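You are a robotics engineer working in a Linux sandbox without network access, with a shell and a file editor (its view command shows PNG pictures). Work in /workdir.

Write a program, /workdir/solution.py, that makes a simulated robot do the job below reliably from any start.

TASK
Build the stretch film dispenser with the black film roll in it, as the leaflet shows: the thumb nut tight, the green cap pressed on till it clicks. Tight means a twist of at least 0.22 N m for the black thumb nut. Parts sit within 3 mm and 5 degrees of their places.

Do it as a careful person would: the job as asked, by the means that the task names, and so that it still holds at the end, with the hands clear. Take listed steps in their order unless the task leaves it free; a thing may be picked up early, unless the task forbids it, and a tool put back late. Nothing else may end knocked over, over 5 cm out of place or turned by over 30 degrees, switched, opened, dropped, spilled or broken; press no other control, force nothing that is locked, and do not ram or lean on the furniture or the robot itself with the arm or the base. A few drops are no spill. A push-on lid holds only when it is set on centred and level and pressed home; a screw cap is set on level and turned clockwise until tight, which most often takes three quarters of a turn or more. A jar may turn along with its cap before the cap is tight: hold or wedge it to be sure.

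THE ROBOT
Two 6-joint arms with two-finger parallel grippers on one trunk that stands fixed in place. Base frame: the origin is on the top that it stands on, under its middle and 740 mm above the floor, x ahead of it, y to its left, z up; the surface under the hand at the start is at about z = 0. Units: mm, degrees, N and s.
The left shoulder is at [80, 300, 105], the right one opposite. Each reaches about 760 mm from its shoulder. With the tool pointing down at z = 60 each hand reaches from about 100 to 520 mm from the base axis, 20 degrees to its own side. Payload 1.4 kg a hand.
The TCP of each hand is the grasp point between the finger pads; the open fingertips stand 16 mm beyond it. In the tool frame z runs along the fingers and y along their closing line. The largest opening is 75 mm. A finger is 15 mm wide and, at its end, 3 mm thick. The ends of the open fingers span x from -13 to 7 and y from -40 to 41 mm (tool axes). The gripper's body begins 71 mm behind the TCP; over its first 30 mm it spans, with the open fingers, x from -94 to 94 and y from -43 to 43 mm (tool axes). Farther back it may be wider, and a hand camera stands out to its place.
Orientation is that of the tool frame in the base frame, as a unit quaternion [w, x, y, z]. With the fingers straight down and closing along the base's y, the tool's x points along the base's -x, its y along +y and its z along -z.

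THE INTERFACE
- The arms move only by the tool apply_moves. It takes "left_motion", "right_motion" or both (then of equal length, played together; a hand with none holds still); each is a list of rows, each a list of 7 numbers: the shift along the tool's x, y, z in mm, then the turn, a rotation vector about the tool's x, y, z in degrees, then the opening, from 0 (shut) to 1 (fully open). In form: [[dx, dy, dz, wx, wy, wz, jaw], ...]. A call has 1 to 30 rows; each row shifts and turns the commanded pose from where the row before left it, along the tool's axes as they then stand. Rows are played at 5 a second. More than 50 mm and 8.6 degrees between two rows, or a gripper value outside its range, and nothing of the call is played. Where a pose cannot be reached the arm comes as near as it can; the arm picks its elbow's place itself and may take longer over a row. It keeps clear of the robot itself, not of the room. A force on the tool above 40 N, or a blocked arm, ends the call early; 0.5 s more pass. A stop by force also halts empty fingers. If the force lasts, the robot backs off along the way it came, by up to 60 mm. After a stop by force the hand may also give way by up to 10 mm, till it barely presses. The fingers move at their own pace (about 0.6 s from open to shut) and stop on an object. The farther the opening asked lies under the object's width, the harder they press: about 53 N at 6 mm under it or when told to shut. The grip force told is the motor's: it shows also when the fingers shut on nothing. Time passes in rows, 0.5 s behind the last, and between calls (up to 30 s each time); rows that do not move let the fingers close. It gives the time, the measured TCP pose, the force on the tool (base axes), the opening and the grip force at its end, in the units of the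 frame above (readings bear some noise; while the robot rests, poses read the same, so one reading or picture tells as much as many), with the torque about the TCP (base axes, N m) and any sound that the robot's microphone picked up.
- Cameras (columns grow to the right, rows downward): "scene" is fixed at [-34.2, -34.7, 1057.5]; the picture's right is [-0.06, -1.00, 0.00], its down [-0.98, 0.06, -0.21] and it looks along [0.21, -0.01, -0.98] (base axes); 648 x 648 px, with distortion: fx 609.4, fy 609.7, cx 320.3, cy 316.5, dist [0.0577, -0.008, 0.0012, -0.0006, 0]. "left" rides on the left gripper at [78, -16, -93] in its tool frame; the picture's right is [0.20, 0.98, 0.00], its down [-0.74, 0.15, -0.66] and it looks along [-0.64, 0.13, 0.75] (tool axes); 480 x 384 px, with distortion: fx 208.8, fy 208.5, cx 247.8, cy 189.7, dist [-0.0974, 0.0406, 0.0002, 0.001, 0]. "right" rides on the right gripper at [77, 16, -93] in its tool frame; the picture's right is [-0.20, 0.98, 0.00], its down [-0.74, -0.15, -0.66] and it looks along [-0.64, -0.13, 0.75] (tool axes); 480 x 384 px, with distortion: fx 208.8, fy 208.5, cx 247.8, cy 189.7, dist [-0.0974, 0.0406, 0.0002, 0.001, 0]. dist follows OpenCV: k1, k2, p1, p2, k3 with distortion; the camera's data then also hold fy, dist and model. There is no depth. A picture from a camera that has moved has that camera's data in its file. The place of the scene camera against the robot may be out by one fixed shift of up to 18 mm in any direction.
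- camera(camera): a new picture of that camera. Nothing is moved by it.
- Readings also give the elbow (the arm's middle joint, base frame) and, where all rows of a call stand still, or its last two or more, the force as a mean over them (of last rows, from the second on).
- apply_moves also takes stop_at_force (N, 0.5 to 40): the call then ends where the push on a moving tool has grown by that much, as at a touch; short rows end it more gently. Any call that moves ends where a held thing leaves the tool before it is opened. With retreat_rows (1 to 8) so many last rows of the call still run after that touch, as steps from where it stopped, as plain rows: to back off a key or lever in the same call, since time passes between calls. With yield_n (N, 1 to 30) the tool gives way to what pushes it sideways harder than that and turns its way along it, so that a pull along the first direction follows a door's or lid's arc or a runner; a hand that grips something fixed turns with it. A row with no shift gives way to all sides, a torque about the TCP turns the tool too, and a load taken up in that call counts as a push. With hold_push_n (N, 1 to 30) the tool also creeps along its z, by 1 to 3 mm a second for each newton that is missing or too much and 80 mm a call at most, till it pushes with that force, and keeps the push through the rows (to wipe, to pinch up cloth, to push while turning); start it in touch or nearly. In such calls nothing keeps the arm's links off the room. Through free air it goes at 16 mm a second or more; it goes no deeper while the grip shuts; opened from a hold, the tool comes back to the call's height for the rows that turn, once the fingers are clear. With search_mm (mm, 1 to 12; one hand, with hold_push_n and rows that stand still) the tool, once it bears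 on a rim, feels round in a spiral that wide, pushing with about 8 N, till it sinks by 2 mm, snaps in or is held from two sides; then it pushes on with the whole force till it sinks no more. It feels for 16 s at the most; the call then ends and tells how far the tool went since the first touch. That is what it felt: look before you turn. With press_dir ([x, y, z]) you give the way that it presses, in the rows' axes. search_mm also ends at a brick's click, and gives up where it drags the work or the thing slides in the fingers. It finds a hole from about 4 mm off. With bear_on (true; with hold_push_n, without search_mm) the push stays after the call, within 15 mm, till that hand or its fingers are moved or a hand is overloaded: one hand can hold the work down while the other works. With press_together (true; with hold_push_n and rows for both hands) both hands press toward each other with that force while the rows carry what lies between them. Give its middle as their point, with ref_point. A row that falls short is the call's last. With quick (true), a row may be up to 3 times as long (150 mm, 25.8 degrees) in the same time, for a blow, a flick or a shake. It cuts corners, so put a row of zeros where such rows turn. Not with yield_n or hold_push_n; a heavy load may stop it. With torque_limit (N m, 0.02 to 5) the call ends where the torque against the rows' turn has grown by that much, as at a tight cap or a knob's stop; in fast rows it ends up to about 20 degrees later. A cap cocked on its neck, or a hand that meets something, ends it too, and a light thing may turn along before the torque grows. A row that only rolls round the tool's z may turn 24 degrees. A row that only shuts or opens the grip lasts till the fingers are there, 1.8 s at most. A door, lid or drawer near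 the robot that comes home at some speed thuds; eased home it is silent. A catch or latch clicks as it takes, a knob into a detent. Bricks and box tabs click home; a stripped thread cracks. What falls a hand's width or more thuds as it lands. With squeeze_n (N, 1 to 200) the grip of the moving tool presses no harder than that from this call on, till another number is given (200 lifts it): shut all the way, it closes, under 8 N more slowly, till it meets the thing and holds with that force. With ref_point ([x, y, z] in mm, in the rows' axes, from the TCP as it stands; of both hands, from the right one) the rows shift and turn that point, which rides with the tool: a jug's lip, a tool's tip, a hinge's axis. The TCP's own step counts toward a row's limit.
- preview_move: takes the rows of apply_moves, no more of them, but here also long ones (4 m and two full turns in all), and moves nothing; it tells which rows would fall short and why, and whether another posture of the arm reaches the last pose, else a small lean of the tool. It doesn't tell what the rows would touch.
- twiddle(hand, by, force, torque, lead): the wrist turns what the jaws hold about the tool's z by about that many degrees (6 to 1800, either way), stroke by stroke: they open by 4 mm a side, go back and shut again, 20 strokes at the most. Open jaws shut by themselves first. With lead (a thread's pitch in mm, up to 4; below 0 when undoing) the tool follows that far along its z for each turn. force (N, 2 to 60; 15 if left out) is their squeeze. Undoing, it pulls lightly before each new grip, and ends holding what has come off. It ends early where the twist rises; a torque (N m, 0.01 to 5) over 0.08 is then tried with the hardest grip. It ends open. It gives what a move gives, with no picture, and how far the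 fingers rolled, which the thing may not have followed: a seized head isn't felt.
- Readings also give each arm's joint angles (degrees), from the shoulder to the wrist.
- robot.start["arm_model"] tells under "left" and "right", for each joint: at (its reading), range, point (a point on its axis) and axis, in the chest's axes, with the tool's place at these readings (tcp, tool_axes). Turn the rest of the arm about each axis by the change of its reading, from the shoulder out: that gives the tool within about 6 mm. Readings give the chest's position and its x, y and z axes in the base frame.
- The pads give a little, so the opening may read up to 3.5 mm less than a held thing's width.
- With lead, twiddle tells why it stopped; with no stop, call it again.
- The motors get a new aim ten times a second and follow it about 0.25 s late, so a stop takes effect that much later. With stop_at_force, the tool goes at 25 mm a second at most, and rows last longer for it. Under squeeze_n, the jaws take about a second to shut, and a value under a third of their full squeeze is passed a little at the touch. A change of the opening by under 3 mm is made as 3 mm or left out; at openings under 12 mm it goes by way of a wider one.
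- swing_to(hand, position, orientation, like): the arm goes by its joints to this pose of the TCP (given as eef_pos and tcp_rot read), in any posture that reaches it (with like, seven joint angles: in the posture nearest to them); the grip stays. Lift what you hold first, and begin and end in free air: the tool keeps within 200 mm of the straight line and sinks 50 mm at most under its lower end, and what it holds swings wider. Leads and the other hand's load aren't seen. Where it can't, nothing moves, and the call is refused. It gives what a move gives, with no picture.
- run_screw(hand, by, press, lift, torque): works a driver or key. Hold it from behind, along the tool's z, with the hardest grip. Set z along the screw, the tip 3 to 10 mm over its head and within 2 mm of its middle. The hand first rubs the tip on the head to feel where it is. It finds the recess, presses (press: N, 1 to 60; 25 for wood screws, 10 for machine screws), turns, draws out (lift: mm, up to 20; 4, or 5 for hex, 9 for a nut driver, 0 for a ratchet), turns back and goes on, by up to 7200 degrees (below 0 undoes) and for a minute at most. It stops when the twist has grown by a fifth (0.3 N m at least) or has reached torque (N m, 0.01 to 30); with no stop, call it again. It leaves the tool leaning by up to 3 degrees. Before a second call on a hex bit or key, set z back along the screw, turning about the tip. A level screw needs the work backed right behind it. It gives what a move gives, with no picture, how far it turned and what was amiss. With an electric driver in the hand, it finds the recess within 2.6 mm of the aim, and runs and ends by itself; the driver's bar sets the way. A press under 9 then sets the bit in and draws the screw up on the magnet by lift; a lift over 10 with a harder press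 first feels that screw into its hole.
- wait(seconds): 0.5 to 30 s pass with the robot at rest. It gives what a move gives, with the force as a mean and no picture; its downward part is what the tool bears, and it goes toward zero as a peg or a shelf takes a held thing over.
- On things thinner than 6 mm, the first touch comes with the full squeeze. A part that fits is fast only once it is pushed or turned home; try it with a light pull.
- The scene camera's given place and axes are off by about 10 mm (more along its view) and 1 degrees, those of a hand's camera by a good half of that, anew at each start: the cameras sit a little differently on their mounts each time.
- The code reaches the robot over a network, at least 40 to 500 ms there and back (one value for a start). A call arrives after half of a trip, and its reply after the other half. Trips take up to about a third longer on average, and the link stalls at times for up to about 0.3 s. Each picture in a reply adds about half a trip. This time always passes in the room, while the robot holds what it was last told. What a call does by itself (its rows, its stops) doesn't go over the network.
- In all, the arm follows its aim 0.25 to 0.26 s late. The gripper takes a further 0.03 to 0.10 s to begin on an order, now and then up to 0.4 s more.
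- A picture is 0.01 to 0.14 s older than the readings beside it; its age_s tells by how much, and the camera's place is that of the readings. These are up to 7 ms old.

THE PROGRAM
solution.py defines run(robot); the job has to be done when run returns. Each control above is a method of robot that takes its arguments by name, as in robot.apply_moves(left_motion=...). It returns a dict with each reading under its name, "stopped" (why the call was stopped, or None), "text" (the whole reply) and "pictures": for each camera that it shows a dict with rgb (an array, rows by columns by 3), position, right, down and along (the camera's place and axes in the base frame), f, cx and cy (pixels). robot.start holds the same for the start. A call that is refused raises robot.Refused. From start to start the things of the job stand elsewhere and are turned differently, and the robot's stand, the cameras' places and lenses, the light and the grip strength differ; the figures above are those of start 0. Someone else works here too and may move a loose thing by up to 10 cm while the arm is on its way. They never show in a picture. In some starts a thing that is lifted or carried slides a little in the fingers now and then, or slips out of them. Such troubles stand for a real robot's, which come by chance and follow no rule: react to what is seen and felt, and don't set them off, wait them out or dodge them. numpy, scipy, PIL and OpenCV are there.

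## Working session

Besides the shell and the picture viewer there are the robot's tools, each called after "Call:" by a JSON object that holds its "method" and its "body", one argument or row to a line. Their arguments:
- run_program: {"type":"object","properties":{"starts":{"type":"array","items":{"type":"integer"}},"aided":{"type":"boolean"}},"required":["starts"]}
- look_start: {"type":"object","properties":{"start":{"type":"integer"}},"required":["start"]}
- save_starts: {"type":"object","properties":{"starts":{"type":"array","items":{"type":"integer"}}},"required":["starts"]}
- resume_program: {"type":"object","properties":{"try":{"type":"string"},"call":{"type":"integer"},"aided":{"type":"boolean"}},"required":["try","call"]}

Start 0 reads:
t: 0.0
left_eef_pos: [397.1, 296.8, 125.2]
left_tcp_rot: [-0.007, 0.0, 1.0, -0.001]
left_force: [-0.5, -1.0, -0.3]
left_wrist_torque: [-0.02, 0.03, 0.01]
left_finger_gap: 75.0
left_finger_force: 0.1
left_joint angles: [0.4, 25.3, 0.0, 73.6, 81.9, 89.9, 0.4]
left_elbow: [193.1, 299.0, 343.8]
right_eef_pos: [304.6, -296.9, 125.9]
right_tcp_rot: [-0.008, -0.001, 1.0, 0.003]
right_force: [-0.1, 0.9, -0.3]
right_wrist_torque: [-0.01, -0.04, 0.0]
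right_finger_gap: 75.0
right_finger_force: 0.0
right_joint angles: [0.5, 4.4, 0.0, 100.0, 76.5, 89.7, 0.4]
right_elbow: [100.1, -299.9, 368.0]
chest position: [0.2, 0.1, 104.9]
chest axes: [[1.0, 0.0, 0.0], [0.0, 1.0, 0.0], [0.0, 0.0, 1.0]]
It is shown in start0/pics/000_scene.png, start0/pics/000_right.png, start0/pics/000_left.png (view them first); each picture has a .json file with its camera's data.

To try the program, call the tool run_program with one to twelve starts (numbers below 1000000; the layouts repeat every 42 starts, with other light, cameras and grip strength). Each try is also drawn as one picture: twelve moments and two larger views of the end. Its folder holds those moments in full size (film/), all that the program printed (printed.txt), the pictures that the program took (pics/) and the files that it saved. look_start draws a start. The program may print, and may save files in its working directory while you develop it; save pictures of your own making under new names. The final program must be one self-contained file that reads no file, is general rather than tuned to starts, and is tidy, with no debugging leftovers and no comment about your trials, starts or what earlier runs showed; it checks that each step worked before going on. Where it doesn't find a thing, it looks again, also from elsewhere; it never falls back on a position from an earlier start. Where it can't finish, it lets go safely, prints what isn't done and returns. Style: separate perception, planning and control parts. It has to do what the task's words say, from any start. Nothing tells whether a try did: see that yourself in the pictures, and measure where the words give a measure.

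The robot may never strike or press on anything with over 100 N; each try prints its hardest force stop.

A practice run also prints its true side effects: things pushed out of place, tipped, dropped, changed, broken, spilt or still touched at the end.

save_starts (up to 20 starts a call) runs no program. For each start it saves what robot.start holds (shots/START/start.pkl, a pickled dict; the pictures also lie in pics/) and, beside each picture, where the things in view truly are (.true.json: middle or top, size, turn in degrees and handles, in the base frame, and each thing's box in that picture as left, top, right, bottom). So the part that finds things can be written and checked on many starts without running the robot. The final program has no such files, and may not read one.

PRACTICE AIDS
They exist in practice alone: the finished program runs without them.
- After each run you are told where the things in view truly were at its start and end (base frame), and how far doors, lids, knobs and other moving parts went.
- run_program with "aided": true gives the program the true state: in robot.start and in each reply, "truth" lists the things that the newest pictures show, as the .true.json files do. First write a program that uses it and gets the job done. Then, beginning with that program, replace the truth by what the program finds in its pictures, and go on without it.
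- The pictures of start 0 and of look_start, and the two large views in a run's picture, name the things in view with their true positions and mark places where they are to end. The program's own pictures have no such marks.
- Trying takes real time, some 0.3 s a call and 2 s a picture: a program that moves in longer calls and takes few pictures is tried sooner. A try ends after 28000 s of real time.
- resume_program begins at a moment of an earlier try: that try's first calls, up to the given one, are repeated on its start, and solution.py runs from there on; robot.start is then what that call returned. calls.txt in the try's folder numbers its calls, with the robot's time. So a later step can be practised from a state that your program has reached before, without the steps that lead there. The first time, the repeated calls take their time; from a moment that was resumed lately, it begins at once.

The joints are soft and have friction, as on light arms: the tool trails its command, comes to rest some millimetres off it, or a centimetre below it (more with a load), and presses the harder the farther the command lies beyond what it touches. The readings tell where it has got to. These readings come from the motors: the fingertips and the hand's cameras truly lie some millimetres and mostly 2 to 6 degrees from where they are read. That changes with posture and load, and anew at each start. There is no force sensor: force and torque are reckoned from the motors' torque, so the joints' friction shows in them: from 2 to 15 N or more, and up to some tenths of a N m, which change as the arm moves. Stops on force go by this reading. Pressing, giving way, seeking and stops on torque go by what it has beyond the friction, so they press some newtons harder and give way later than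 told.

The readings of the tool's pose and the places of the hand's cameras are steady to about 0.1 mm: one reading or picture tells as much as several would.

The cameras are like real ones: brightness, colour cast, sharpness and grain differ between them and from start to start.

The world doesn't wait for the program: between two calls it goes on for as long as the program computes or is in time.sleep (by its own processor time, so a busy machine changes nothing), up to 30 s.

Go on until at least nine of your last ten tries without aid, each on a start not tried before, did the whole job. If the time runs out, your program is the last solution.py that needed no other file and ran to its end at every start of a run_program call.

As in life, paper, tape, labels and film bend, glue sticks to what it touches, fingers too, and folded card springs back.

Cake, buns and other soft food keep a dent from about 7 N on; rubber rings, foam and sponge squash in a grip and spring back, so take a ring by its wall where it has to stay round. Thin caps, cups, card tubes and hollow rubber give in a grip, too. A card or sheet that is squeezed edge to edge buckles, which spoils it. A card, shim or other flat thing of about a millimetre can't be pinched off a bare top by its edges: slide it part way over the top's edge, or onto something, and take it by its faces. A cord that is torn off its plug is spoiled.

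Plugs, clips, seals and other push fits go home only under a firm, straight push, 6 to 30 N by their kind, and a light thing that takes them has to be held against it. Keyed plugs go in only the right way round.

```bash
cd /workdir; ls -laR . | head -50; cat start0/pics/*.json; nproc; free -g; python3 -c "import cv2, scipy, numpy; print(cv2.__version__, scipy.__version__, numpy.__version__)"; pip list 2>/dev/null
```

```text
.:
total 16
drwxr-xr-x  4 agent agent 4096 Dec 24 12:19 .
drwxr-xr-x 22 root  root  4096 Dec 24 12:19 ..
drwxr-xr-x  2 agent agent 4096 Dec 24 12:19 pics
drwxr-xr-x  3 agent agent 4096 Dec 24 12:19 start0

./pics:
total 8
drwxr-xr-x 2 agent agent 4096 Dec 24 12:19 .
drwxr-xr-x 4 agent agent 4096 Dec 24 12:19 ..

./start0:
total 12
drwxr-xr-x 3 agent agent 4096 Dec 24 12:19 .
drwxr-xr-x 4 agent agent 4096 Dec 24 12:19 ..
drwxr-xr-x 2 agent agent 4096 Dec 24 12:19 pics

./start0/pics:
total 1092
drwxr-xr-x 2 agent agent   4096 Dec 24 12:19 .
drwxr-xr-x 3 agent agent   4096 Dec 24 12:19 ..
-rw-r--r-- 1 agent agent    272 Jan  1  1970 000_left.json
-rw-r--r-- 1 agent agent 245510 Jan  1  1970 000_left.png
-rw-r--r-- 1 agent agent    273 Jan  1  1970 000_right.json
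-rw-r--r-- 1 agent agent 227684 Jan  1  1970 000_right.png
-rw-r--r-- 1 agent agent    275 Jan  1  1970 000_scene.json
-rw-r--r-- 1 agent agent 619286 Jan  1  1970 000_scene.png
{"position": [320.7, 281.6, 220.7], "right": [-0.2027, 0.9792, 0.0018], "down": [0.7475, 0.1535, 0.6464], "along": [0.6326, 0.1324, -0.7631], "f": 208.8, "cx": 247.8, "cy": 189.7, "fy": 208.5, "dist": [-0.0974, 0.0406, 0.0002, 0.001, 0], "model": "radial", "age_s": 0.049}{"position": [229.7, -281.6, 220.3], "right": [0.2027, 0.9792, 0.0031], "down": [0.7491, -0.1571, 0.6436], "along": [0.6307, -0.1281, -0.7654], "f": 208.8, "cx": 247.8, "cy": 189.7, "fy": 208.5, "dist": [-0.0974, 0.0406, 0.0002, 0.001, 0], "model": "radial", "age_s": 0.04}{"position": [-34.2, -34.7, 1057.5], "right": [-0.0578, -0.9983, 0.0], "down": [-0.9756, 0.0565, -0.2122], "along": [0.2118, -0.0123, -0.9772], "f": 609.4, "cx": 320.3, "cy": 316.5, "fy": 609.7, "dist": [0.0577, -0.008, 0.0012, -0.0006, 0], "model": "radial", "age_s": 0.051}2
               total        used        free      shared  buff/cache   available
Mem:               3           0           3           0           0           3
Swap:              0           0           0
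4.12.0 1.16.1 2.3.5
```

View /workdir/start0/pics/000_scene.png

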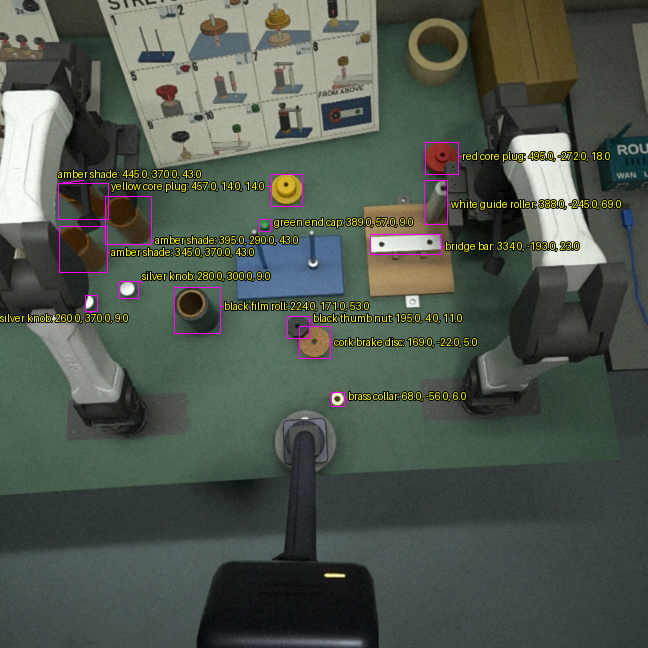

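View /workdir/start0/pics/000_right.png

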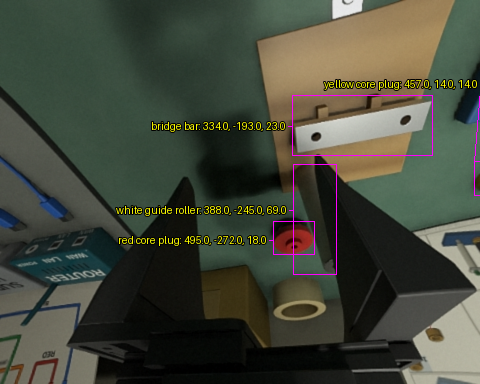

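View /workdir/start0/pics/000_left.png

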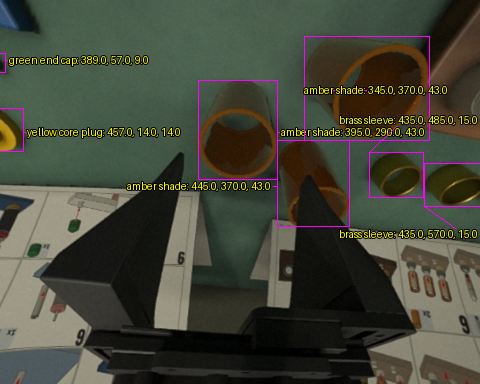

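Call:
{"method": "save_starts", "body": {
  "starts": [0,1,2,3,4,5,6,7,8,9,10,11,12,13,14,15,16,17,18,19]
}}

```text
shots/0: start.pkl, pics/000_scene.true.json, pics/000_right.true.json, pics/000_left.true.json
shots/1: start.pkl, pics/000_scene.true.json, pics/000_right.true.json, pics/000_left.true.json
shots/2: start.pkl, pics/000_scene.true.json, pics/000_right.true.json, pics/000_left.true.json
shots/3: start.pkl, pics/000_scene.true.json, pics/000_right.true.json, pics/000_left.true.json
shots/4: start.pkl, pics/000_scene.true.json, pics/000_right.true.json, pics/000_left.true.json
shots/5: start.pkl, pics/000_scene.true.json, pics/000_right.true.json, pics/000_left.true.json
shots/6: start.pkl, pics/000_scene.true.json, pics/000_right.true.json, pics/000_left.true.json
shots/7: start.pkl, pics/000_scene.true.json, pics/000_right.true.json, pics/000_left.true.json
shots/8: start.pkl, pics/000_scene.true.json, pics/000_right.true.json, pics/000_left.true.json
shots/9: start.pkl, pics/000_scene.true.json, pics/000_right.true.json, pics/000_left.true.json
shots/10: start.pkl, pics/000_scene.true.json, pics/000_right.true.json, pics/000_left.true.json
shots/11: start.pkl, pics/000_scene.true.json, pics/000_right.true.json, pics/000_left.true.json
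shots/12: start.pkl, pics/000_scene.true.json, pics/000_right.true.json, pics/000_left.true.json
shots/13: start.pkl, pics/000_scene.true.json, pics/000_right.true.json, pics/000_left.true.json
shots/14: start.pkl, pics/000_scene.true.json, pics/000_right.true.json, pics/000_left.true.json
shots/15: start.pkl, pics/000_scene.true.json, pics/000_right.true.json, pics/000_left.true.json
shots/16: start.pkl, pics/000_scene.true.json, pics/000_right.true.json, pics/000_left.true.json
shots/17: start.pkl, pics/000_scene.true.json, pics/000_right.true.json, pics/000_left.true.json
shots/18: start.pkl, pics/000_scene.true.json, pics/000_right.true.json, pics/000_left.true.json
shots/19: start.pkl, pics/000_scene.true.json, pics/000_right.true.json, pics/000_left.true.json
```

```bash
cd /workdir; ls -R shots/0; cat shots/0/pics/000_scene.true.json; echo; python3 -c "
import pickle
d=pickle.load(open('shots/0/start.pkl','rb'))
for k,v in d.items():
    if k=='pictures':
        for c,p in v.items(): print(c,{a:(b if a!='rgb' else b.shape) for a,b in p.items()})
    else: print(k,v)
"
```

```text
shots/0:
pics
start.pkl

shots/0/pics:
000_left.json
000_left.png
000_left.true.json
000_right.json
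000_right.png
000_right.true.json
000_scene.json
000_scene.png
000_scene.true.json
{"time_s": 0.0, "things": [{"name": "cork brake disc", "centre": [169.0, -22.0, 5.0], "size": [54.0, 54.0, 10.0], "yaw": 90.0, "tilt": 0, "foot_top_z": [0.0, 10.0], "box": [299, 326, 330, 358]}, {"name": "yellow core plug", "centre": [457.0, 14.0, 14.0], "size": [58.0, 58.0, 28.0], "yaw": 161.0, "tilt": 0, "foot_top_z": [0.0, 28.0], "box": [271, 174, 302, 206]}, {"name": "black film roll", "centre": [224.0, 171.0, 53.0], "size": [56.0, 56.0, 105.0], "yaw": 63.0, "tilt": 0, "foot_top_z": [0.0, 105.0], "box": [174, 287, 220, 333]}, {"name": "red core plug", "centre": [495.0, -272.0, 18.0], "size": [58.0, 58.0, 36.0], "yaw": -116.0, "tilt": 0, "foot_top_z": [0.0, 36.0], "box": [425, 142, 458, 174]}, {"name": "white guide roller", "centre": [388.0, -245.0, 69.0], "size": [26.0, 26.0, 123.0], "yaw": -90.0, "tilt": 0, "foot_top_z": [8.0, 131.0], "box": [424, 180, 447, 224]}, {"name": "bridge bar", "centre": [334.0, -193.0, 23.0], "size": [124.0, 28.0, 10.0], "yaw": -91.0, "tilt": 0, "foot_top_z": [18.0, 28.0], "box": [370, 234, 441, 254]}, {"name": "brass collar", "centre": [68.0, -56.0, 6.0], "size": [22.0, 22.0, 12.0], "yaw": 101.0, "tilt": 0, "foot_top_z": [0.0, 12.0], "box": [331, 392, 344, 406]}, {"name": "black thumb nut", "centre": [195.0, 4.0, 11.0], "size": [40.0, 40.0, 20.0], "yaw": -48.0, "tilt": 8, "foot_top_z": [-2.0, 24.0], "box": [287, 316, 309, 338]}, {"name": "green end cap", "centre": [389.0, 57.0, 9.0], "size": [18.0, 18.0, 17.0], "yaw": 179.0, "tilt": 0, "foot_top_z": [0.0, 17.0], "box": [259, 219, 270, 231]}, {"name": "amber shade", "centre": [395.0, 290.0, 43.0], "size": [55.0, 55.0, 85.0], "yaw": 90.0, "tilt": 0, "foot_top_z": [0.0, 85.0], "box": [105, 196, 151, 244]}, {"name":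 "amber shade", "centre": [445.0, 370.0, 43.0], "size": [55.0, 55.0, 85.0], "yaw": 90.0, "tilt": 0, "foot_top_z": [0.0, 85.0], "box": [58, 183, 108, 219]}, {"name": "amber shade", "centre": [345.0, 370.0, 43.0], "size": [55.0, 55.0, 85.0], "yaw": 90.0, "tilt": 0, "foot_top_z": [0.0, 85.0], "box": [59, 226, 107, 272]}, {"name": "silver knob", "centre": [280.0, 300.0, 9.0], "size": [26.0, 26.0, 18.0], "yaw": 90.0, "tilt": 0, "foot_top_z": [0.0, 18.0], "box": [119, 281, 138, 298]}, {"name": "silver knob", "centre": [260.0, 370.0, 9.0], "size": [26.0, 26.0, 18.0], "yaw": 90.0, "tilt": 0, "foot_top_z": [0.0, 18.0], "box": [85, 295, 97, 311]}, {"name": "brass sleeve", "centre": [435.0, 485.0, 15.0], "size": [47.0, 47.0, 30.0], "yaw": 90.0, "tilt": 0, "foot_top_z": [0.0, 30.0]}, {"name": "brass sleeve", "centre": [435.0, 570.0, 15.0], "size": [47.0, 47.0, 30.0], "yaw": 90.0, "tilt": 0, "foot_top_z": [0.0, 30.0]}]}
stopped None
text t: 0.0
left_eef_pos: [397.1, 296.8, 125.2]
left_tcp_rot: [-0.007, 0.0, 1.0, -0.001]
left_force: [-0.5, -1.0, -0.3]
left_wrist_torque: [-0.02, 0.03, 0.01]
left_finger_gap: 75.0
left_finger_force: 0.1
left_joint angles: [0.4, 25.3, 0.0, 73.6, 81.9, 89.9, 0.4]
left_elbow: [193.1, 299.0, 343.8]
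right_eef_pos: [304.6, -296.9, 125.9]
right_tcp_rot: [-0.008, -0.001, 1.0, 0.003]
right_force: [-0.1, 0.9, -0.3]
right_wrist_torque: [-0.01, -0.04, 0.0]
right_finger_gap: 75.0
right_finger_force: 0.0
right_joint angles: [0.5, 4.4, 0.0, 100.0, 76.5, 89.7, 0.4]
right_elbow: [100.1, -299.9, 368.0]
chest position: [0.2, 0.1, 104.9]
chest axes: [[1.0, 0.0, 0.0], [0.0, 1.0, 0.0], [0.0, 0.0, 1.0]]
t 0.0
left_eef_pos [397.1, 296.8, 125.2]
left_tcp_rot [-0.007, 0.0, 1.0, -0.001]
left_force [-0.5, -1.0, -0.3]
left_wrist_torque [-0.02, 0.03, 0.01]
left_finger_gap 75.0
left_finger_force 0.1
left_joint angles [0.4, 25.3, 0.0, 73.6, 81.9, 89.9, 0.4]
left_elbow [193.1, 299.0, 343.8]
right_eef_pos [304.6, -296.9, 125.9]
right_tcp_rot [-0.008, -0.001, 1.0, 0.003]
right_force [-0.1, 0.9, -0.3]
right_wrist_torque [-0.01, -0.04, 0.0]
right_finger_gap 75.0
right_finger_force 0.0
right_joint angles [0.5, 4.4, 0.0, 100.0, 76.5, 89.7, 0.4]
right_elbow [100.1, -299.9, 368.0]
chest position [0.2, 0.1, 104.9]
chest axes [[1.0, 0.0, 0.0], [0.0, 1.0, 0.0], [0.0, 0.0, 1.0]]
scene {'position': array([ -34.2,  -34.7, 1057.5]), 'right': array([-0.0578, -0.9983,  0.    ]), 'down': array([-0.9756,  0.0565, -0.2122]), 'along': array([ 0.2118, -0.0123, -0.9772]), 'f': 609.4, 'cx': 320.3, 'cy': 316.5, 'fy': 609.7, 'dist': array([ 0.0577, -0.008 ,  0.0012, -0.0006,  0.    ]), 'model': 'radial', 'age_s': 0.051, 'rgb': (648, 648, 3)}
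right {'position': array([ 229.7, -281.6,  220.3]), 'right': array([0.2027, 0.9792, 0.0031]), 'down': array([ 0.7491, -0.1571,  0.6436]), 'along': array([ 0.6307, -0.1281, -0.7654]), 'f': 208.8, 'cx': 247.8, 'cy': 189.7, 'fy': 208.5, 'dist': array([-0.0974,  0.0406,  0.0002,  0.001 ,  0.    ]), 'model': 'radial', 'age_s': 0.04, 'rgb': (384, 480, 3)}
left {'position': array([320.7, 281.6, 220.7]), 'right': array([-0.2027,  0.9792,  0.0018]), 'down': array([0.7475, 0.1535, 0.6464]), 'along': array([ 0.6326,  0.1324, -0.7631]), 'f': 208.8, 'cx': 247.8, 'cy': 189.7, 'fy': 208.5, 'dist': array([-0.0974,  0.0406,  0.0002,  0.001 ,  0.    ]), 'model': 'radial', 'age_s': 0.049, 'rgb': (384, 480, 3)}
arm_model {'left': {'at': [0.4, 25.34, 0.0, 73.6, 81.86, 89.86, 0.42], 'range': [[-148.0, 173.0], [-88.0, 118.0], [0.0, 0.0], [2.0, 175.0], [-88.0, 88.0], [2.0, 178.0], [-118.0, 118.0]], 'point': [[60.0, 300.0, -40.9], [80.0, 299.8, 0.0], [80.0, 299.8, 0.0], [193.0, 299.0, 238.6], [444.3, 297.3, 259.9], [482.8, 297.0, 185.3], [442.8, 297.2, 150.6]], 'axis': [[0.0, 0.0, -1.0], [0.007, 1.0, 0.0], [0.0, 0.0, 0.0], [0.007, 1.0, 0.0], [0.007, 1.0, 0.0], [0.9999, -0.007, -0.0138], [0.0139, 0.0024, 0.9999]], 'slides': [False, False, False, False, False, False, False], 'tcp': [397.0, 296.9, 20.2], 'tool_axes': [[-0.9999, -0.0003, 0.0139], [-0.0004, 1.0, -0.0024], [-0.0139, -0.0024, -0.9999]]}, 'right': {'at': [0.48, 4.41, 0.0, 100.01, 76.5, 89.71, 0.41], 'range': [[-148.0, 173.0], [-88.0, 118.0], [0.0, 0.0], [2.0, 175.0], [-88.0, 88.0], [2.0, 178.0], [-118.0, 118.0]], 'point': [[60.0, -300.0, -40.9], [80.0, -299.8, 0.0], [80.0, -299.8, 0.0], [100.3, -299.6, 263.3], [352.5, -297.5, 260.4], [390.8, -297.3, 185.7], [350.8, -297.4, 151.1]], 'axis': [[0.0, 0.0, 1.0], [-0.0083, 1.0, 0.0], [0.0, 0.0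, 0.0], [-0.0083, 1.0, 0.0], [-0.0083, 1.0, 0.0], [-0.9998, -0.0083, 0.016], [-0.016, 0.0049, -0.9999]], 'slides': [False, False, False, False, False, False, False], 'tcp': [304.7, -296.8, 20.8], 'tool_axes': [[-0.9999, -0.0011, 0.016], [-0.001, 1.0, 0.0049], [-0.016, 0.0049, -0.9999]]}}
```

Call:
{"method": "save_starts", "body": {
  "starts": [20,21,22,23,24,25,26,27,28,29,30,31,32,33,34,35,36,37,38,39]
}}

```text
shots/20: start.pkl, pics/000_scene.true.json, pics/000_right.true.json, pics/000_left.true.json
shots/21: start.pkl, pics/000_scene.true.json, pics/000_right.true.json, pics/000_left.true.json
shots/22: start.pkl, pics/000_scene.true.json, pics/000_right.true.json, pics/000_left.true.json
shots/23: start.pkl, pics/000_scene.true.json, pics/000_right.true.json, pics/000_left.true.json
shots/24: start.pkl, pics/000_scene.true.json, pics/000_right.true.json, pics/000_left.true.json
shots/25: start.pkl, pics/000_scene.true.json, pics/000_right.true.json, pics/000_left.true.json
shots/26: start.pkl, pics/000_scene.true.json, pics/000_right.true.json, pics/000_left.true.json
shots/27: start.pkl, pics/000_scene.true.json, pics/000_right.true.json, pics/000_left.true.json
shots/28: start.pkl, pics/000_scene.true.json, pics/000_right.true.json, pics/000_left.true.json
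shots/29: start.pkl, pics/000_scene.true.json, pics/000_right.true.json, pics/000_left.true.json
shots/30: start.pkl, pics/000_scene.true.json, pics/000_right.true.json, pics/000_left.true.json
shots/31: start.pkl, pics/000_scene.true.json, pics/000_right.true.json, pics/000_left.true.json
shots/32: start.pkl, pics/000_scene.true.json, pics/000_right.true.json, pics/000_left.true.json
shots/33: start.pkl, pics/000_scene.true.json, pics/000_right.true.json, pics/000_left.true.json
shots/34: start.pkl, pics/000_scene.true.json, pics/000_right.true.json, pics/000_left.true.json
shots/35: start.pkl, pics/000_scene.true.json, pics/000_right.true.json, pics/000_left.true.json
shots/36: start.pkl, pics/000_scene.true.json, pics/000_right.true.json, pics/000_left.true.json
shots/37: start.pkl, pics/000_scene.true.json, pics/000_right.true.json, pics/000_left.true.json
shots/38: start.pkl, pics/000_scene.true.json, pics/000_right.true.json, pics/000_left.true.json
shots/39: start.pkl, pics/000_scene.true.json, pics/000_right.true.json, pics/000_left.true.json
```

```bash
cd /workdir; mkdir -p v; python3 -c "
from PIL import Image
im=Image.open('shots/0/pics/000_scene.png')
im.crop((90,0,400,180)).resize((1550,900),Image.LANCZOS).save('v/a.png')
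im.crop((160,130,480,420)).resize((1280,1160),Image.LANCZOS).save('v/b.png')
W=Image.new('RGB',(648*3,480*3))
for i in range(9):
    W.paste(Image.open(f'shots/{i+1}/pics/000_scene.png').crop((0,0,648,480)),((i%3)*648,(i//3)*480))
W.save('v/c.png')
"
```

```text
(no output)
```

View /workdir/v/a.png

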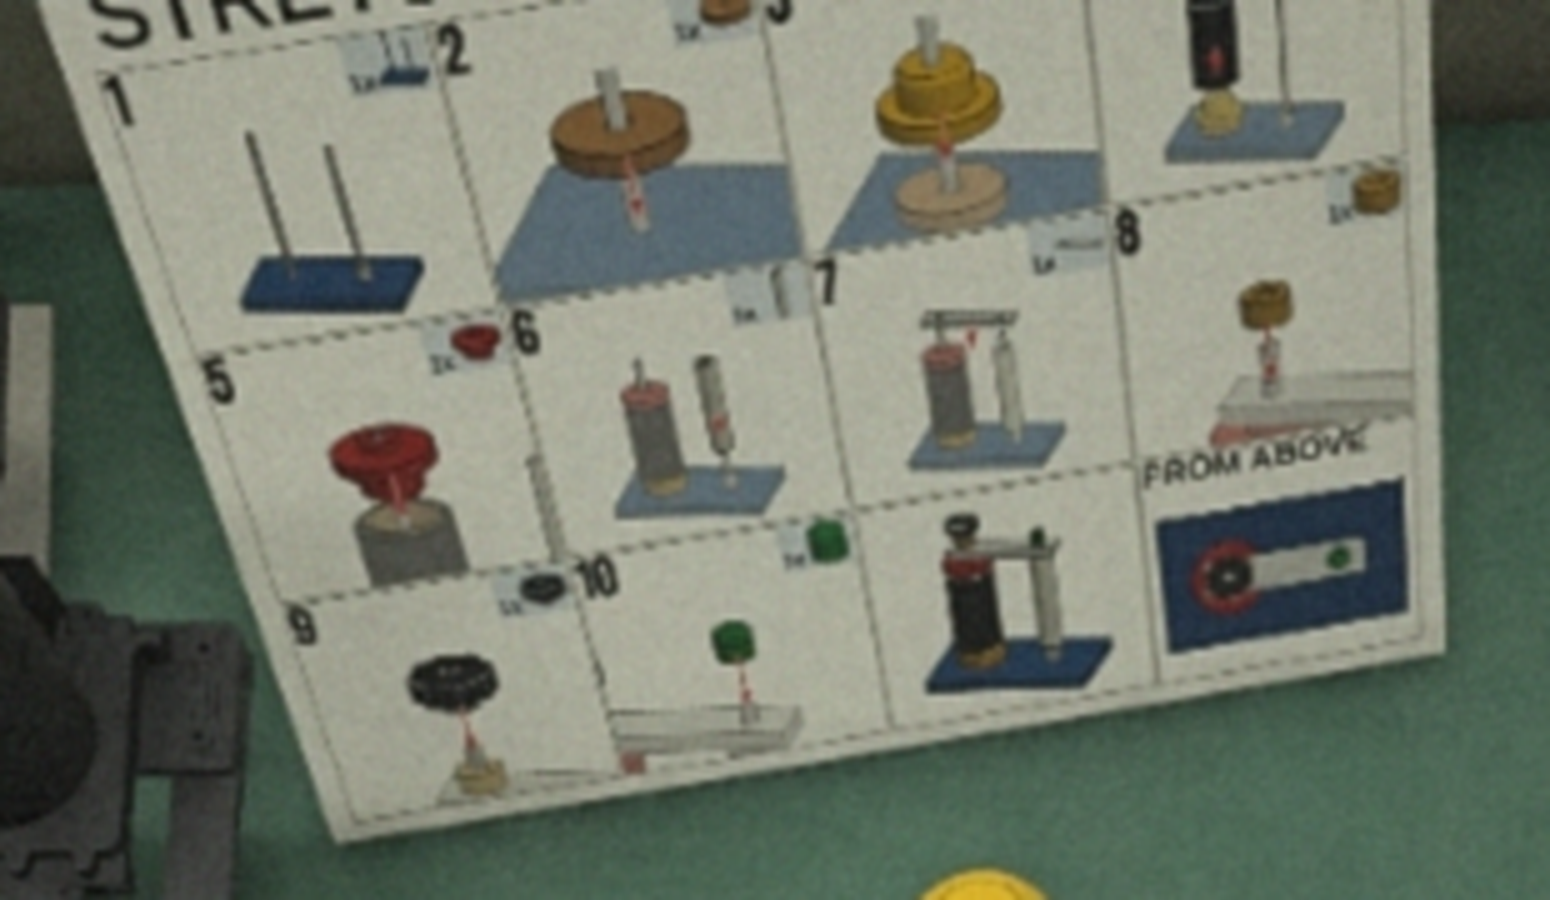

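View /workdir/v/b.png

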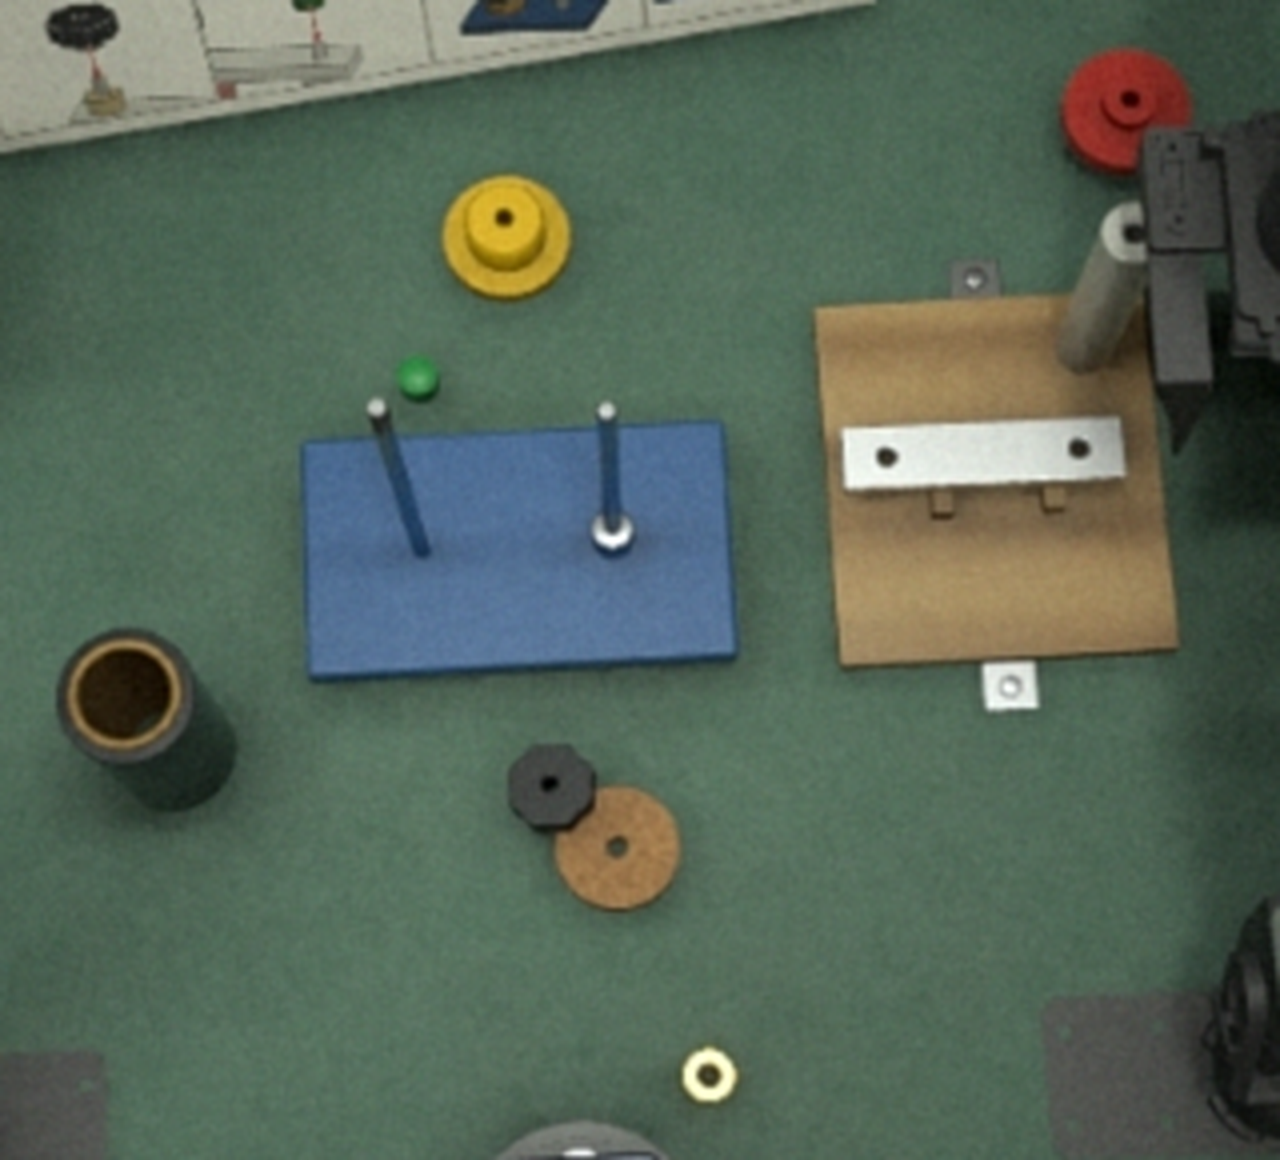

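View /workdir/v/c.png

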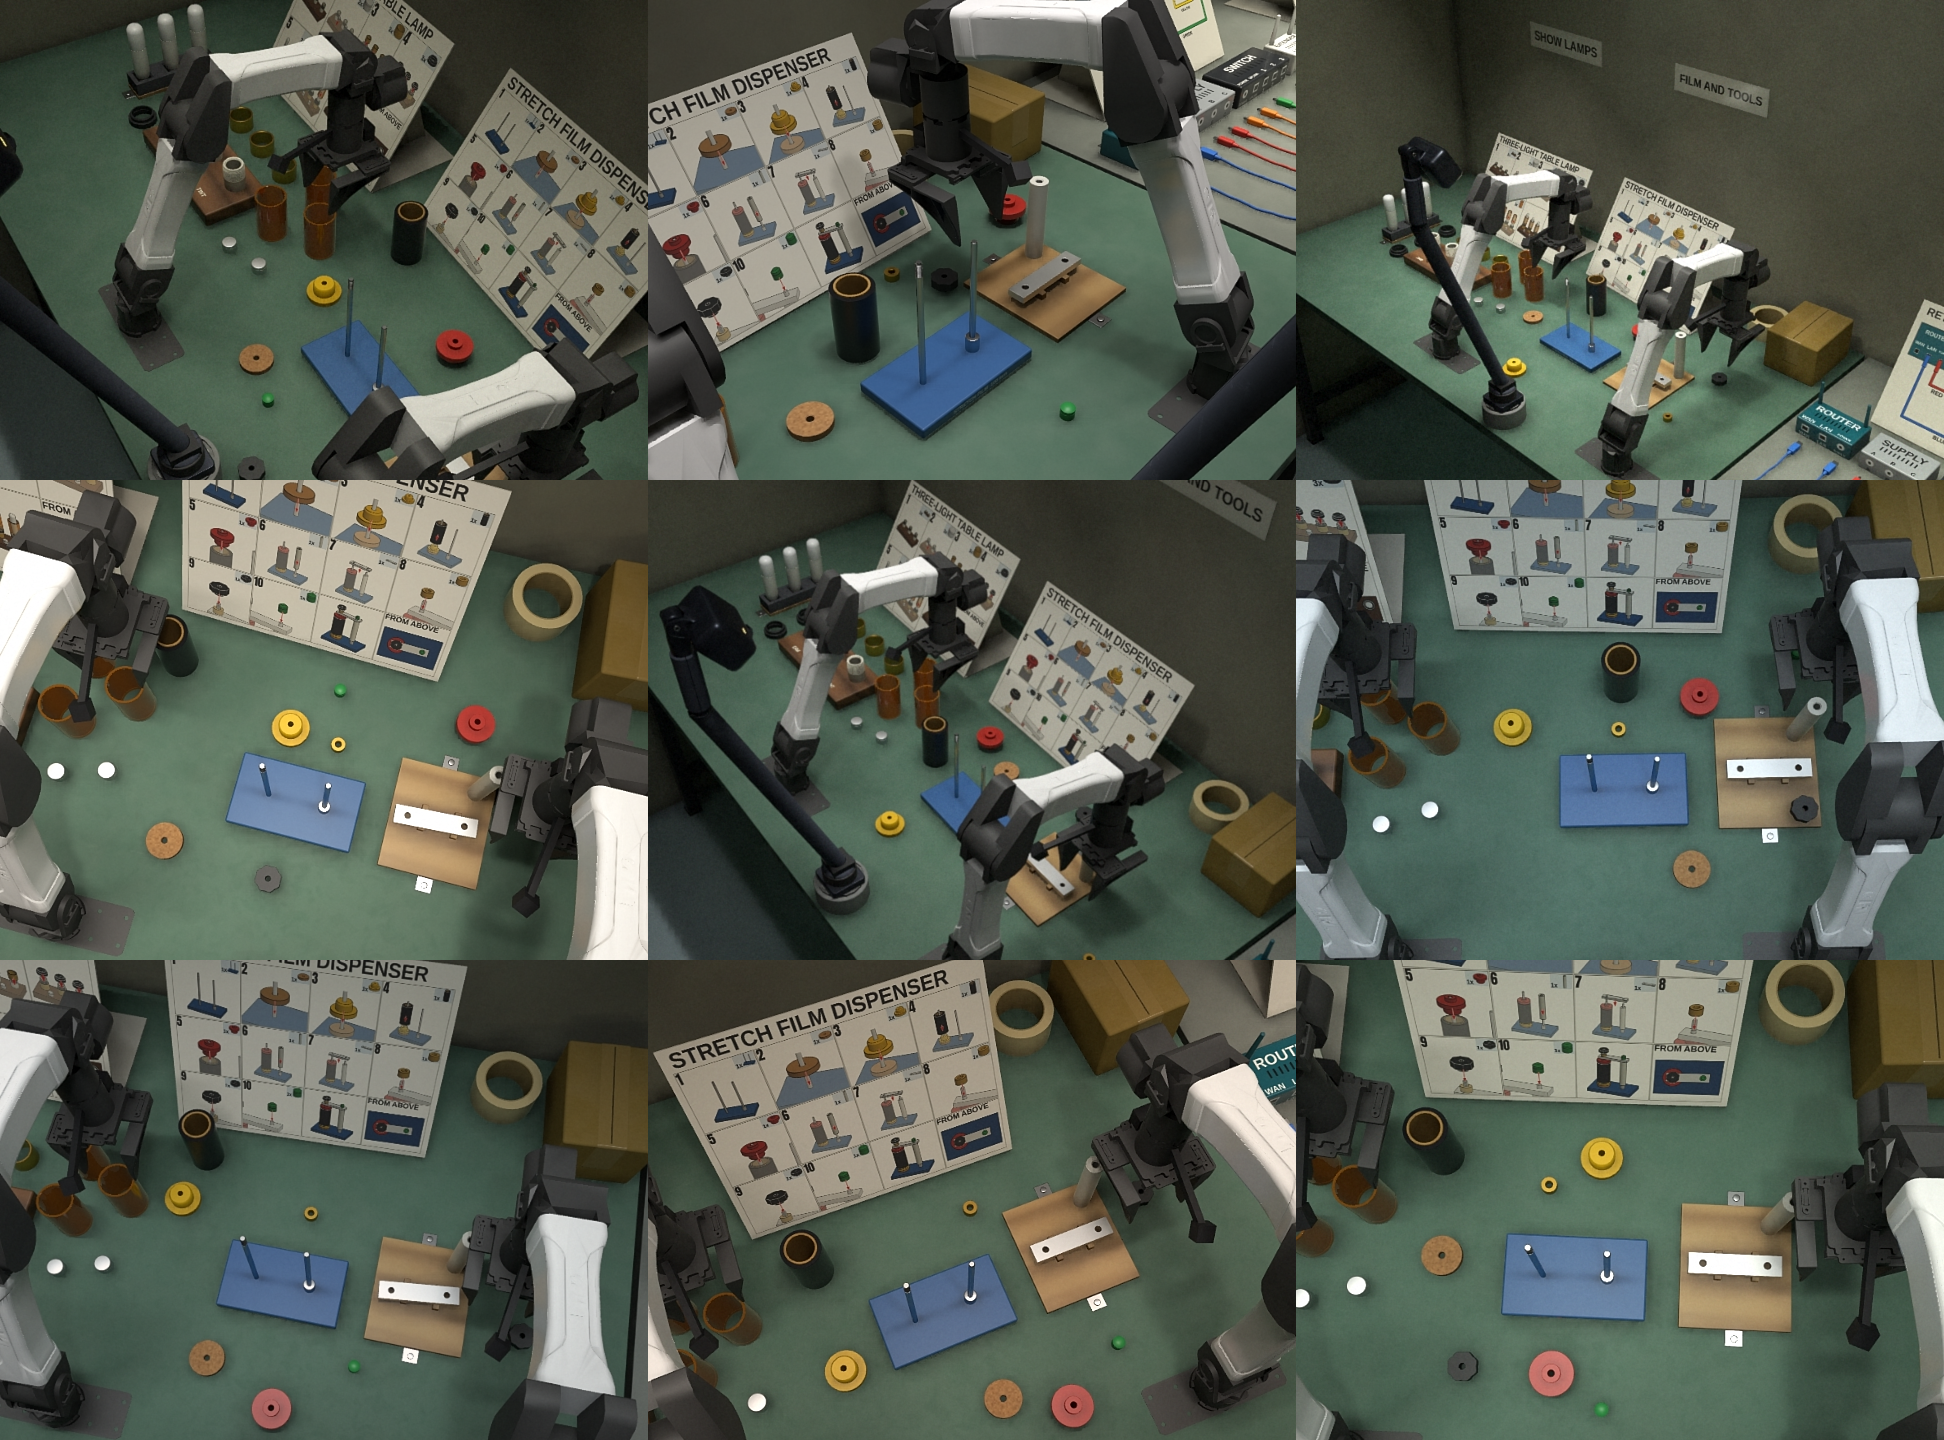

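```bash
cd /workdir; cat > stats.py <<'E'
import pickle, json, numpy as np
names=['cork brake disc','yellow core plug','black film roll','red core plug','white guide roller','bridge bar','brass collar','black thumb nut','green end cap']
allnames=set()
for s in range(40):
    d=pickle.load(open(f'shots/{s}/start.pkl','rb'))
    T={}
    for c in ['scene','left','right']:
        for t in json.load(open(f'shots/{s}/pics/000_{c}.true.json'))['things']:
            T[t['name']]=t; allnames.add(t['name'])
    sc=d['pictures']['scene']
    print(s,'cam',sc['position'].round(),int(sc['f']),sc['rgb'].shape[:2],'|',' '.join(f"{n.split()[0][:3]}{n.split()[-1][:1]}({T[n]['centre'][0]:.0f},{T[n]['centre'][1]:.0f},{T[n]['foot_top_z'][0]:.0f}{',t%d'%T[n]['tilt'] if T[n]['tilt'] else ''}{',y%d'%T[n]['yaw'] if n=='bridge bar' else ''})" if n in T else n+'?' for n in names))
print(allnames)
E
python3 stats.py
```

```text
0 cam [ -34.  -35. 1058.] 609 (648, 648) | cord(169,-22,0) yelp(457,14,0) blar(224,171,0) redp(495,-272,0) whir(388,-245,8) brib(334,-193,18,y-91) brac(68,-56,0) blan(195,4,-2,t8) grec(389,57,0)
1 cam [-155. -621. 1093.] 874 (648, 648) | cord(183,132,0) yelp(347,196,0) blar(517,200,0) redp(456,-17,0) whir(388,-245,8) brib(330,-200,18,y-90) brac(194,-245,0) blan(82,-42,0) grec(161,54,0)
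2 cam [-212.  422.  696.] 808 (648, 648) | cord(362,82,0) yelp(135,61,0) blar(420,-38,0) redp(485,-395,0) whir(388,-345,8) brib(330,-300,18,y-90) brac(500,-168,0) blan(432,-206,0) grec(158,-135,0)
3 cam [ -966. -1247.  1291.] 874 (648, 648) | cord(317,259,0) yelp(129,116,0) blar(461,161,0) redp(456,-15,0) whir(388,-195,8) brib(330,-148,18,y-90) brac(252,-278,0) blan(442,-278,0) grec(486,-120,0)
4 cam [134. -38. 987.] 666 (648, 648) | cord(201,189,0) yelp(416,53,0) blar(480,248,0) redp(489,-220,0) whir(388,-245,8) brib(327,-193,18,y-87) brac(408,-24,0) blan(184,26,0) grec(494,-6,0)
5 cam [-396. -912. 1346.] 874 (648, 648) | cord(438,61,0) yelp(160,84,0) blar(342,184,0) redp(463,151,0) whir(388,-245,8) brib(330,-200,18,y-90) brac(272,-383,0) blan(487,-131,0) green end cap?
6 cam [  52.  -25. 1028.] 708 (648, 648) | cord(186,-132,0) yelp(407,132,0) blar(472,-35,0) redp(445,-153,0) whir(388,-296,8,t1) brib(330,-250,18,y-90) brac(401,-30,0) blan(269,-298,8) grec(519,-309,0)
7 cam [ 28. -92. 986.] 651 (648, 648) | cord(168,104,0) yelp(415,208,0) blar(501,188,0) redp(112,-11,0) whir(388,-245,8) brib(328,-195,18,y-84) brac(430,-4,0) blan(294,-359,0) grec(199,-118,0)
8 cam [ 63.  77. 988.] 708 (648, 648) | cord(156,-16,0) yelp(277,174,0) blar(435,167,0) redp(109,-99,0) whir(388,-245,8) brib(330,-200,18,y-90) brac(439,-83,0) blan(363,-331,0) grec(167,-201,0)
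9 cam [164. -31. 920.] 688 (648, 648) | cord(327,195,0) yelp(474,-12,0) blar(468,205,0) redp(176,38,0) whir(388,-245,8) brib(329,-196,18,y-90) brac(431,58,0) blan(181,154,0) grec(133,-28,0)
10 cam [ 137. -192.  970.] 714 (648, 648) | cord(315,324,0) yelp(170,146,0) blar(429,253,0) redp(464,139,0) whir(388,-145,8) brib(330,-100,18,y-90) brac(441,57,0) blan(561,-78,0) grec(103,-45,0)
11 cam [-102.   10.  972.] 810 (648, 648) | cord(452,-36,0) yelp(253,181,0) blar(91,92,0) redp(460,-119,0) whir(388,-245,8) brib(330,-200,18,y-90) brac(493,91,0) blan(413,154,0) grec(220,-267,0)
12 cam [ -98. -610. 1147.] 874 (648, 648) | cord(406,129,0) yelp(196,136,0) blar(508,153,0) redp(161,44,0) whir(388,-245,8) brib(330,-200,18,y-90) brac(284,-358,0) blan(485,-79,0) grec(303,-311,0)
13 cam [-65.  96. 967.] 618 (648, 648) | cord(485,219,0) yelp(420,-40,0) blar(127,102,0) redp(450,77,0) whir(388,-245,8) brib(324,-198,18,y-90) brac(259,-112,0) blan(486,-236,0) grec(511,33,0)
14 cam [-200.   19. 1318.] 873 (648, 648) | cord(79,132,0) yelp(275,176,0) blar(180,95,0) redp(411,192,0) whir(388,-245,8) brib(340,-195,18,y-95) brac(432,54,0) blan(210,-297,0) grec(394,-203,8)
15 cam [-86.  -5. 956.] 794 (648, 648) | cord(474,19,0) yelp(248,179,0) blar(484,128,0) redp(405,106,0) whir(388,-245,8) brib(330,-200,18,y-90) brac(110,-6,0) blan(471,-209,0) grec(482,-131,0)
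16 cam [ -1.   2. 907.] 717 (648, 648) | cord(466,10,0) yelp(168,13,0) blar(479,118,0) redp(502,-193,0) whir(388,-245,8) brib(325,-194,18,y-80) brac(400,-59,0) blan(237,196,0) grec(149,-138,0)
17 cam [ 128. -122.  957.] 685 (648, 648) | cord(489,275,0) yelp(244,231,0) blar(458,99,0) redp(423,-13,0) whir(388,-195,8) brib(336,-147,18,y-91) brac(378,210,0) blan(238,-271,0) grec(252,-93,8)
18 cam [-252. -487.  591.] 582 (648, 648) | cord(173,127,0) yelp(193,386,0) blar(427,300,0) redp(442,100,0) whir(388,-145,8) brib(337,-96,18,y-92) brac(387,-274,0) blan(162,-14,0) grec(451,-23,0)
19 cam [ 103. -383.  844.] 761 (648, 648) | cord(375,276,0) yelp(216,328,0) blar(484,207,0) redp(442,24,0) whir(388,-145,8) brib(330,-100,18,y-90) brac(498,143,0) blan(108,-36,0) grec(409,113,0)
20 cam [ -19.    6. 1412.] 874 (648, 648) | cord(364,283,0) yelp(181,194,0) blar(167,82,0) redp(446,12,0) whir(388,-145,8) brib(326,-95,18,y-91) brac(337,-230,0) blan(134,-17,0) grec(451,-216,0)
21 cam [-156. -456.  711.] 775 (648, 648) | cord(352,291,0) yelp(145,185,0) blar(468,164,0) redp(477,8,0) whir(388,-145,8) brib(330,-100,18,y-90) brac(288,-29,8) blan(118,-75,0) grec(266,-284,0)
22 cam [ -3. 130. 981.] 645 (648, 648) | cord(142,-128,0) yelp(153,33,0) blar(345,203,0) redp(190,252,0) whir(388,-245,8) brib(330,-200,18,y-90) brac(341,-360,0) blan(165,-242,0) grec(480,-41,0)
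23 cam [-180.  318.  785.] 614 (648, 648) | cord(341,189,0) yelp(454,95,0) blar(169,-33,0) redp(430,-21,0) whir(388,-245,8) brib(329,-195,18,y-92) brac(289,-310,0) blan(265,-140,8) grec(476,-264,0)
24 cam [ 38. -27. 957.] 671 (648, 648) | cord(237,203,0) yelp(170,-34,0) blar(486,38,0) redp(331,176,0) whir(388,-245,8) brib(330,-200,18,y-90) brac(270,-293,0) blan(97,-147,0) grec(399,-49,0)
25 cam [-164. -425.  804.] 666 (648, 648) | cord(143,124,0) yelp(426,207,0) blar(422,-101,0) redp(388,99,0) whir(338,-245,8) brib(280,-198,18,y-85) brac(90,-40,0) blan(134,47,0) grec(363,39,0)
26 cam [-77. -65. 992.] 869 (648, 648) | cord(120,128,0) yelp(428,75,0) blar(149,-1,0) redp(434,-11,0) whir(388,-245,8) brib(330,-200,18,y-90) brac(269,-111,-4,t90) blan(369,-329,0) grec(188,-119,0)
27 cam [ 94.  23. 992.] 600 (648, 648) | cord(170,195,0) yelp(262,189,0) blar(481,120,0) redp(111,73,0) whir(388,-245,8) brib(333,-197,18,y-89) brac(335,-309,0) blan(162,-57,0) grec(474,-143,0)
28 cam [-260. -624. 1110.] 862 (648, 648) | cord(224,200,0) yelp(356,194,0) blar(420,-62,0) redp(482,180,0) whir(388,-245,8) brib(330,-200,18,y-90) brac(133,86,0) blan(121,-36,0) grec(548,-228,0)
29 cam [ 13. 206. 964.] 589 (648, 648) | cord(128,108,0) yelp(309,177,0) blar(432,212,0) redp(424,49,0) whir(388,-245,8) brib(331,-193,18,y-93) brac(364,-372,0) blan(474,-57,0) grec(146,-199,0)
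30 cam [-113.  325.  850.] 691 (648, 648) | cord(162,79,0) yelp(356,201,0) blar(450,-43,0) redp(148,-80,0) whir(388,-245,8) brib(330,-200,18,y-90) brac(484,-167,0) blan(180,-155,0) grec(484,114,0)
31 cam [-149.  382.  729.] 717 (648, 648) | cord(408,62,0) yelp(436,-110,0) blar(289,112,0) redp(117,-142,0) whir(388,-345,8) brib(332,-295,18,y-91) brac(461,-198,0) blan(271,-437,0) grec(488,-347,0)
32 cam [-117. -495.  848.] 720 (648, 648) | cord(505,143,0) yelp(418,36,0) blar(500,251,0) redp(226,275,0) whir(388,-145,8) brib(324,-91,18,y-91) brac(108,-134,0) blan(488,-58,0) grec(121,72,0)
33 cam [ 87.  41. 996.] 593 (648, 648) | cord(156,26,0) yelp(222,155,0) blar(441,105,0) redp(481,5,0) whir(388,-295,8) brib(330,-250,18,y-90) brac(266,-332,-3,t49) blan(499,-243,0) grec(488,-60,0)
34 cam [ 132. -273. 1016.] 641 (648, 648) | cord(132,165,0) yelp(490,202,0) blar(370,273,0) redp(445,35,0) whir(388,-145,8) brib(338,-97,18,y-94) brac(208,81,0) blan(192,259,0) grec(159,-44,0)
35 cam [ 45.  20. 966.] 730 (648, 648) | cord(488,33,0) yelp(431,175,0) blar(289,198,0) redp(443,-81,0) whir(388,-245,8) brib(322,-196,18,y-86) brac(426,-297,0) blan(171,-280,0) grec(213,-21,0)
36 cam [-153.  672. 1213.] 846 (648, 648) | cord(111,148,0) yelp(418,300,0) blar(284,284,0) redp(477,74,0) whir(388,-145,8) brib(330,-100,18,y-90) brac(416,220,0) blan(351,-236,0) grec(506,-47,0)
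37 cam [ 122.   38. 1003.] 700 (648, 648) | cord(486,-96,0) yelp(296,201,0) blar(444,210,0) redp(140,107,0) whir(388,-245,8) brib(330,-200,18,y-90) brac(513,-333,0) blan(272,-239,8) grec(308,-310,0)
38 cam [ -47. -462.  882.] 744 (648, 648) | cord(466,206,0) yelp(66,125,0) blar(302,252,0) redp(98,-93,0) whir(338,-195,8) brib(275,-148,18,y-86) brac(142,45,0) blan(386,-2,0) grec(146,-193,0)
39 cam [-194.  317.  875.] 680 (648, 648) | cord(441,64,0) yelp(374,168,0) blar(123,191,0) redp(134,-97,0) whir(388,-245,8) brib(329,-196,18,y-96) brac(421,-74,0) blan(499,-247,0) grec(450,-150,0)
{'dispenser base', 'spares carton', 'cork brake disc', 'brass collar', 'bridge bar', 'green end cap', 'white guide roller', 'red core plug', 'yellow core plug', 'brass sleeve', 'silver knob', 'table lamp base', 'black thumb nut', 'black film roll', 'amber shade', 'blue plug'}
```

Call:
{"method": "look_start", "body": {
  "start": 2
}}

```text
t: 0.0
left_eef_pos: [397.4, 296.9, 116.7]
left_tcp_rot: [-0.006, -0.001, 1.0, -0.002]
left_force: [0.6, -0.4, 0.4]
left_wrist_torque: [0.0, 0.0, 0.02]
left_finger_gap: 74.9
left_finger_force: 0.0
left_joint angles: [0.4, 25.2, 0.0, 75.7, 79.8, 89.8, 0.4]
left_elbow: [192.0, 299.0, 344.0]
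right_eef_pos: [387.2, -220.7, 121.9]
right_tcp_rot: [-0.012, -0.001, 1.0, 0.0]
right_force: [-0.5, 0.0, -0.8]
right_wrist_torque: [0.0, 0.0, 0.0]
right_finger_gap: 74.9
right_finger_force: 0.0
right_joint angles: [11.9, 25.6, 0.0, 74.2, 81.7, 89.7, 11.9]
right_elbow: [191.2, -272.2, 343.0]
chest position: [0.1, 0.0, 104.8]
chest axes: [[1.0, 0.0, 0.0], [0.0, 1.0, 0.0], [0.0, 0.0, 1.0]]
pictures: runs/003_start2/pics/000_scene.png, runs/003_start2/pics/000_right.png, runs/003_start2/pics/000_left.png
```

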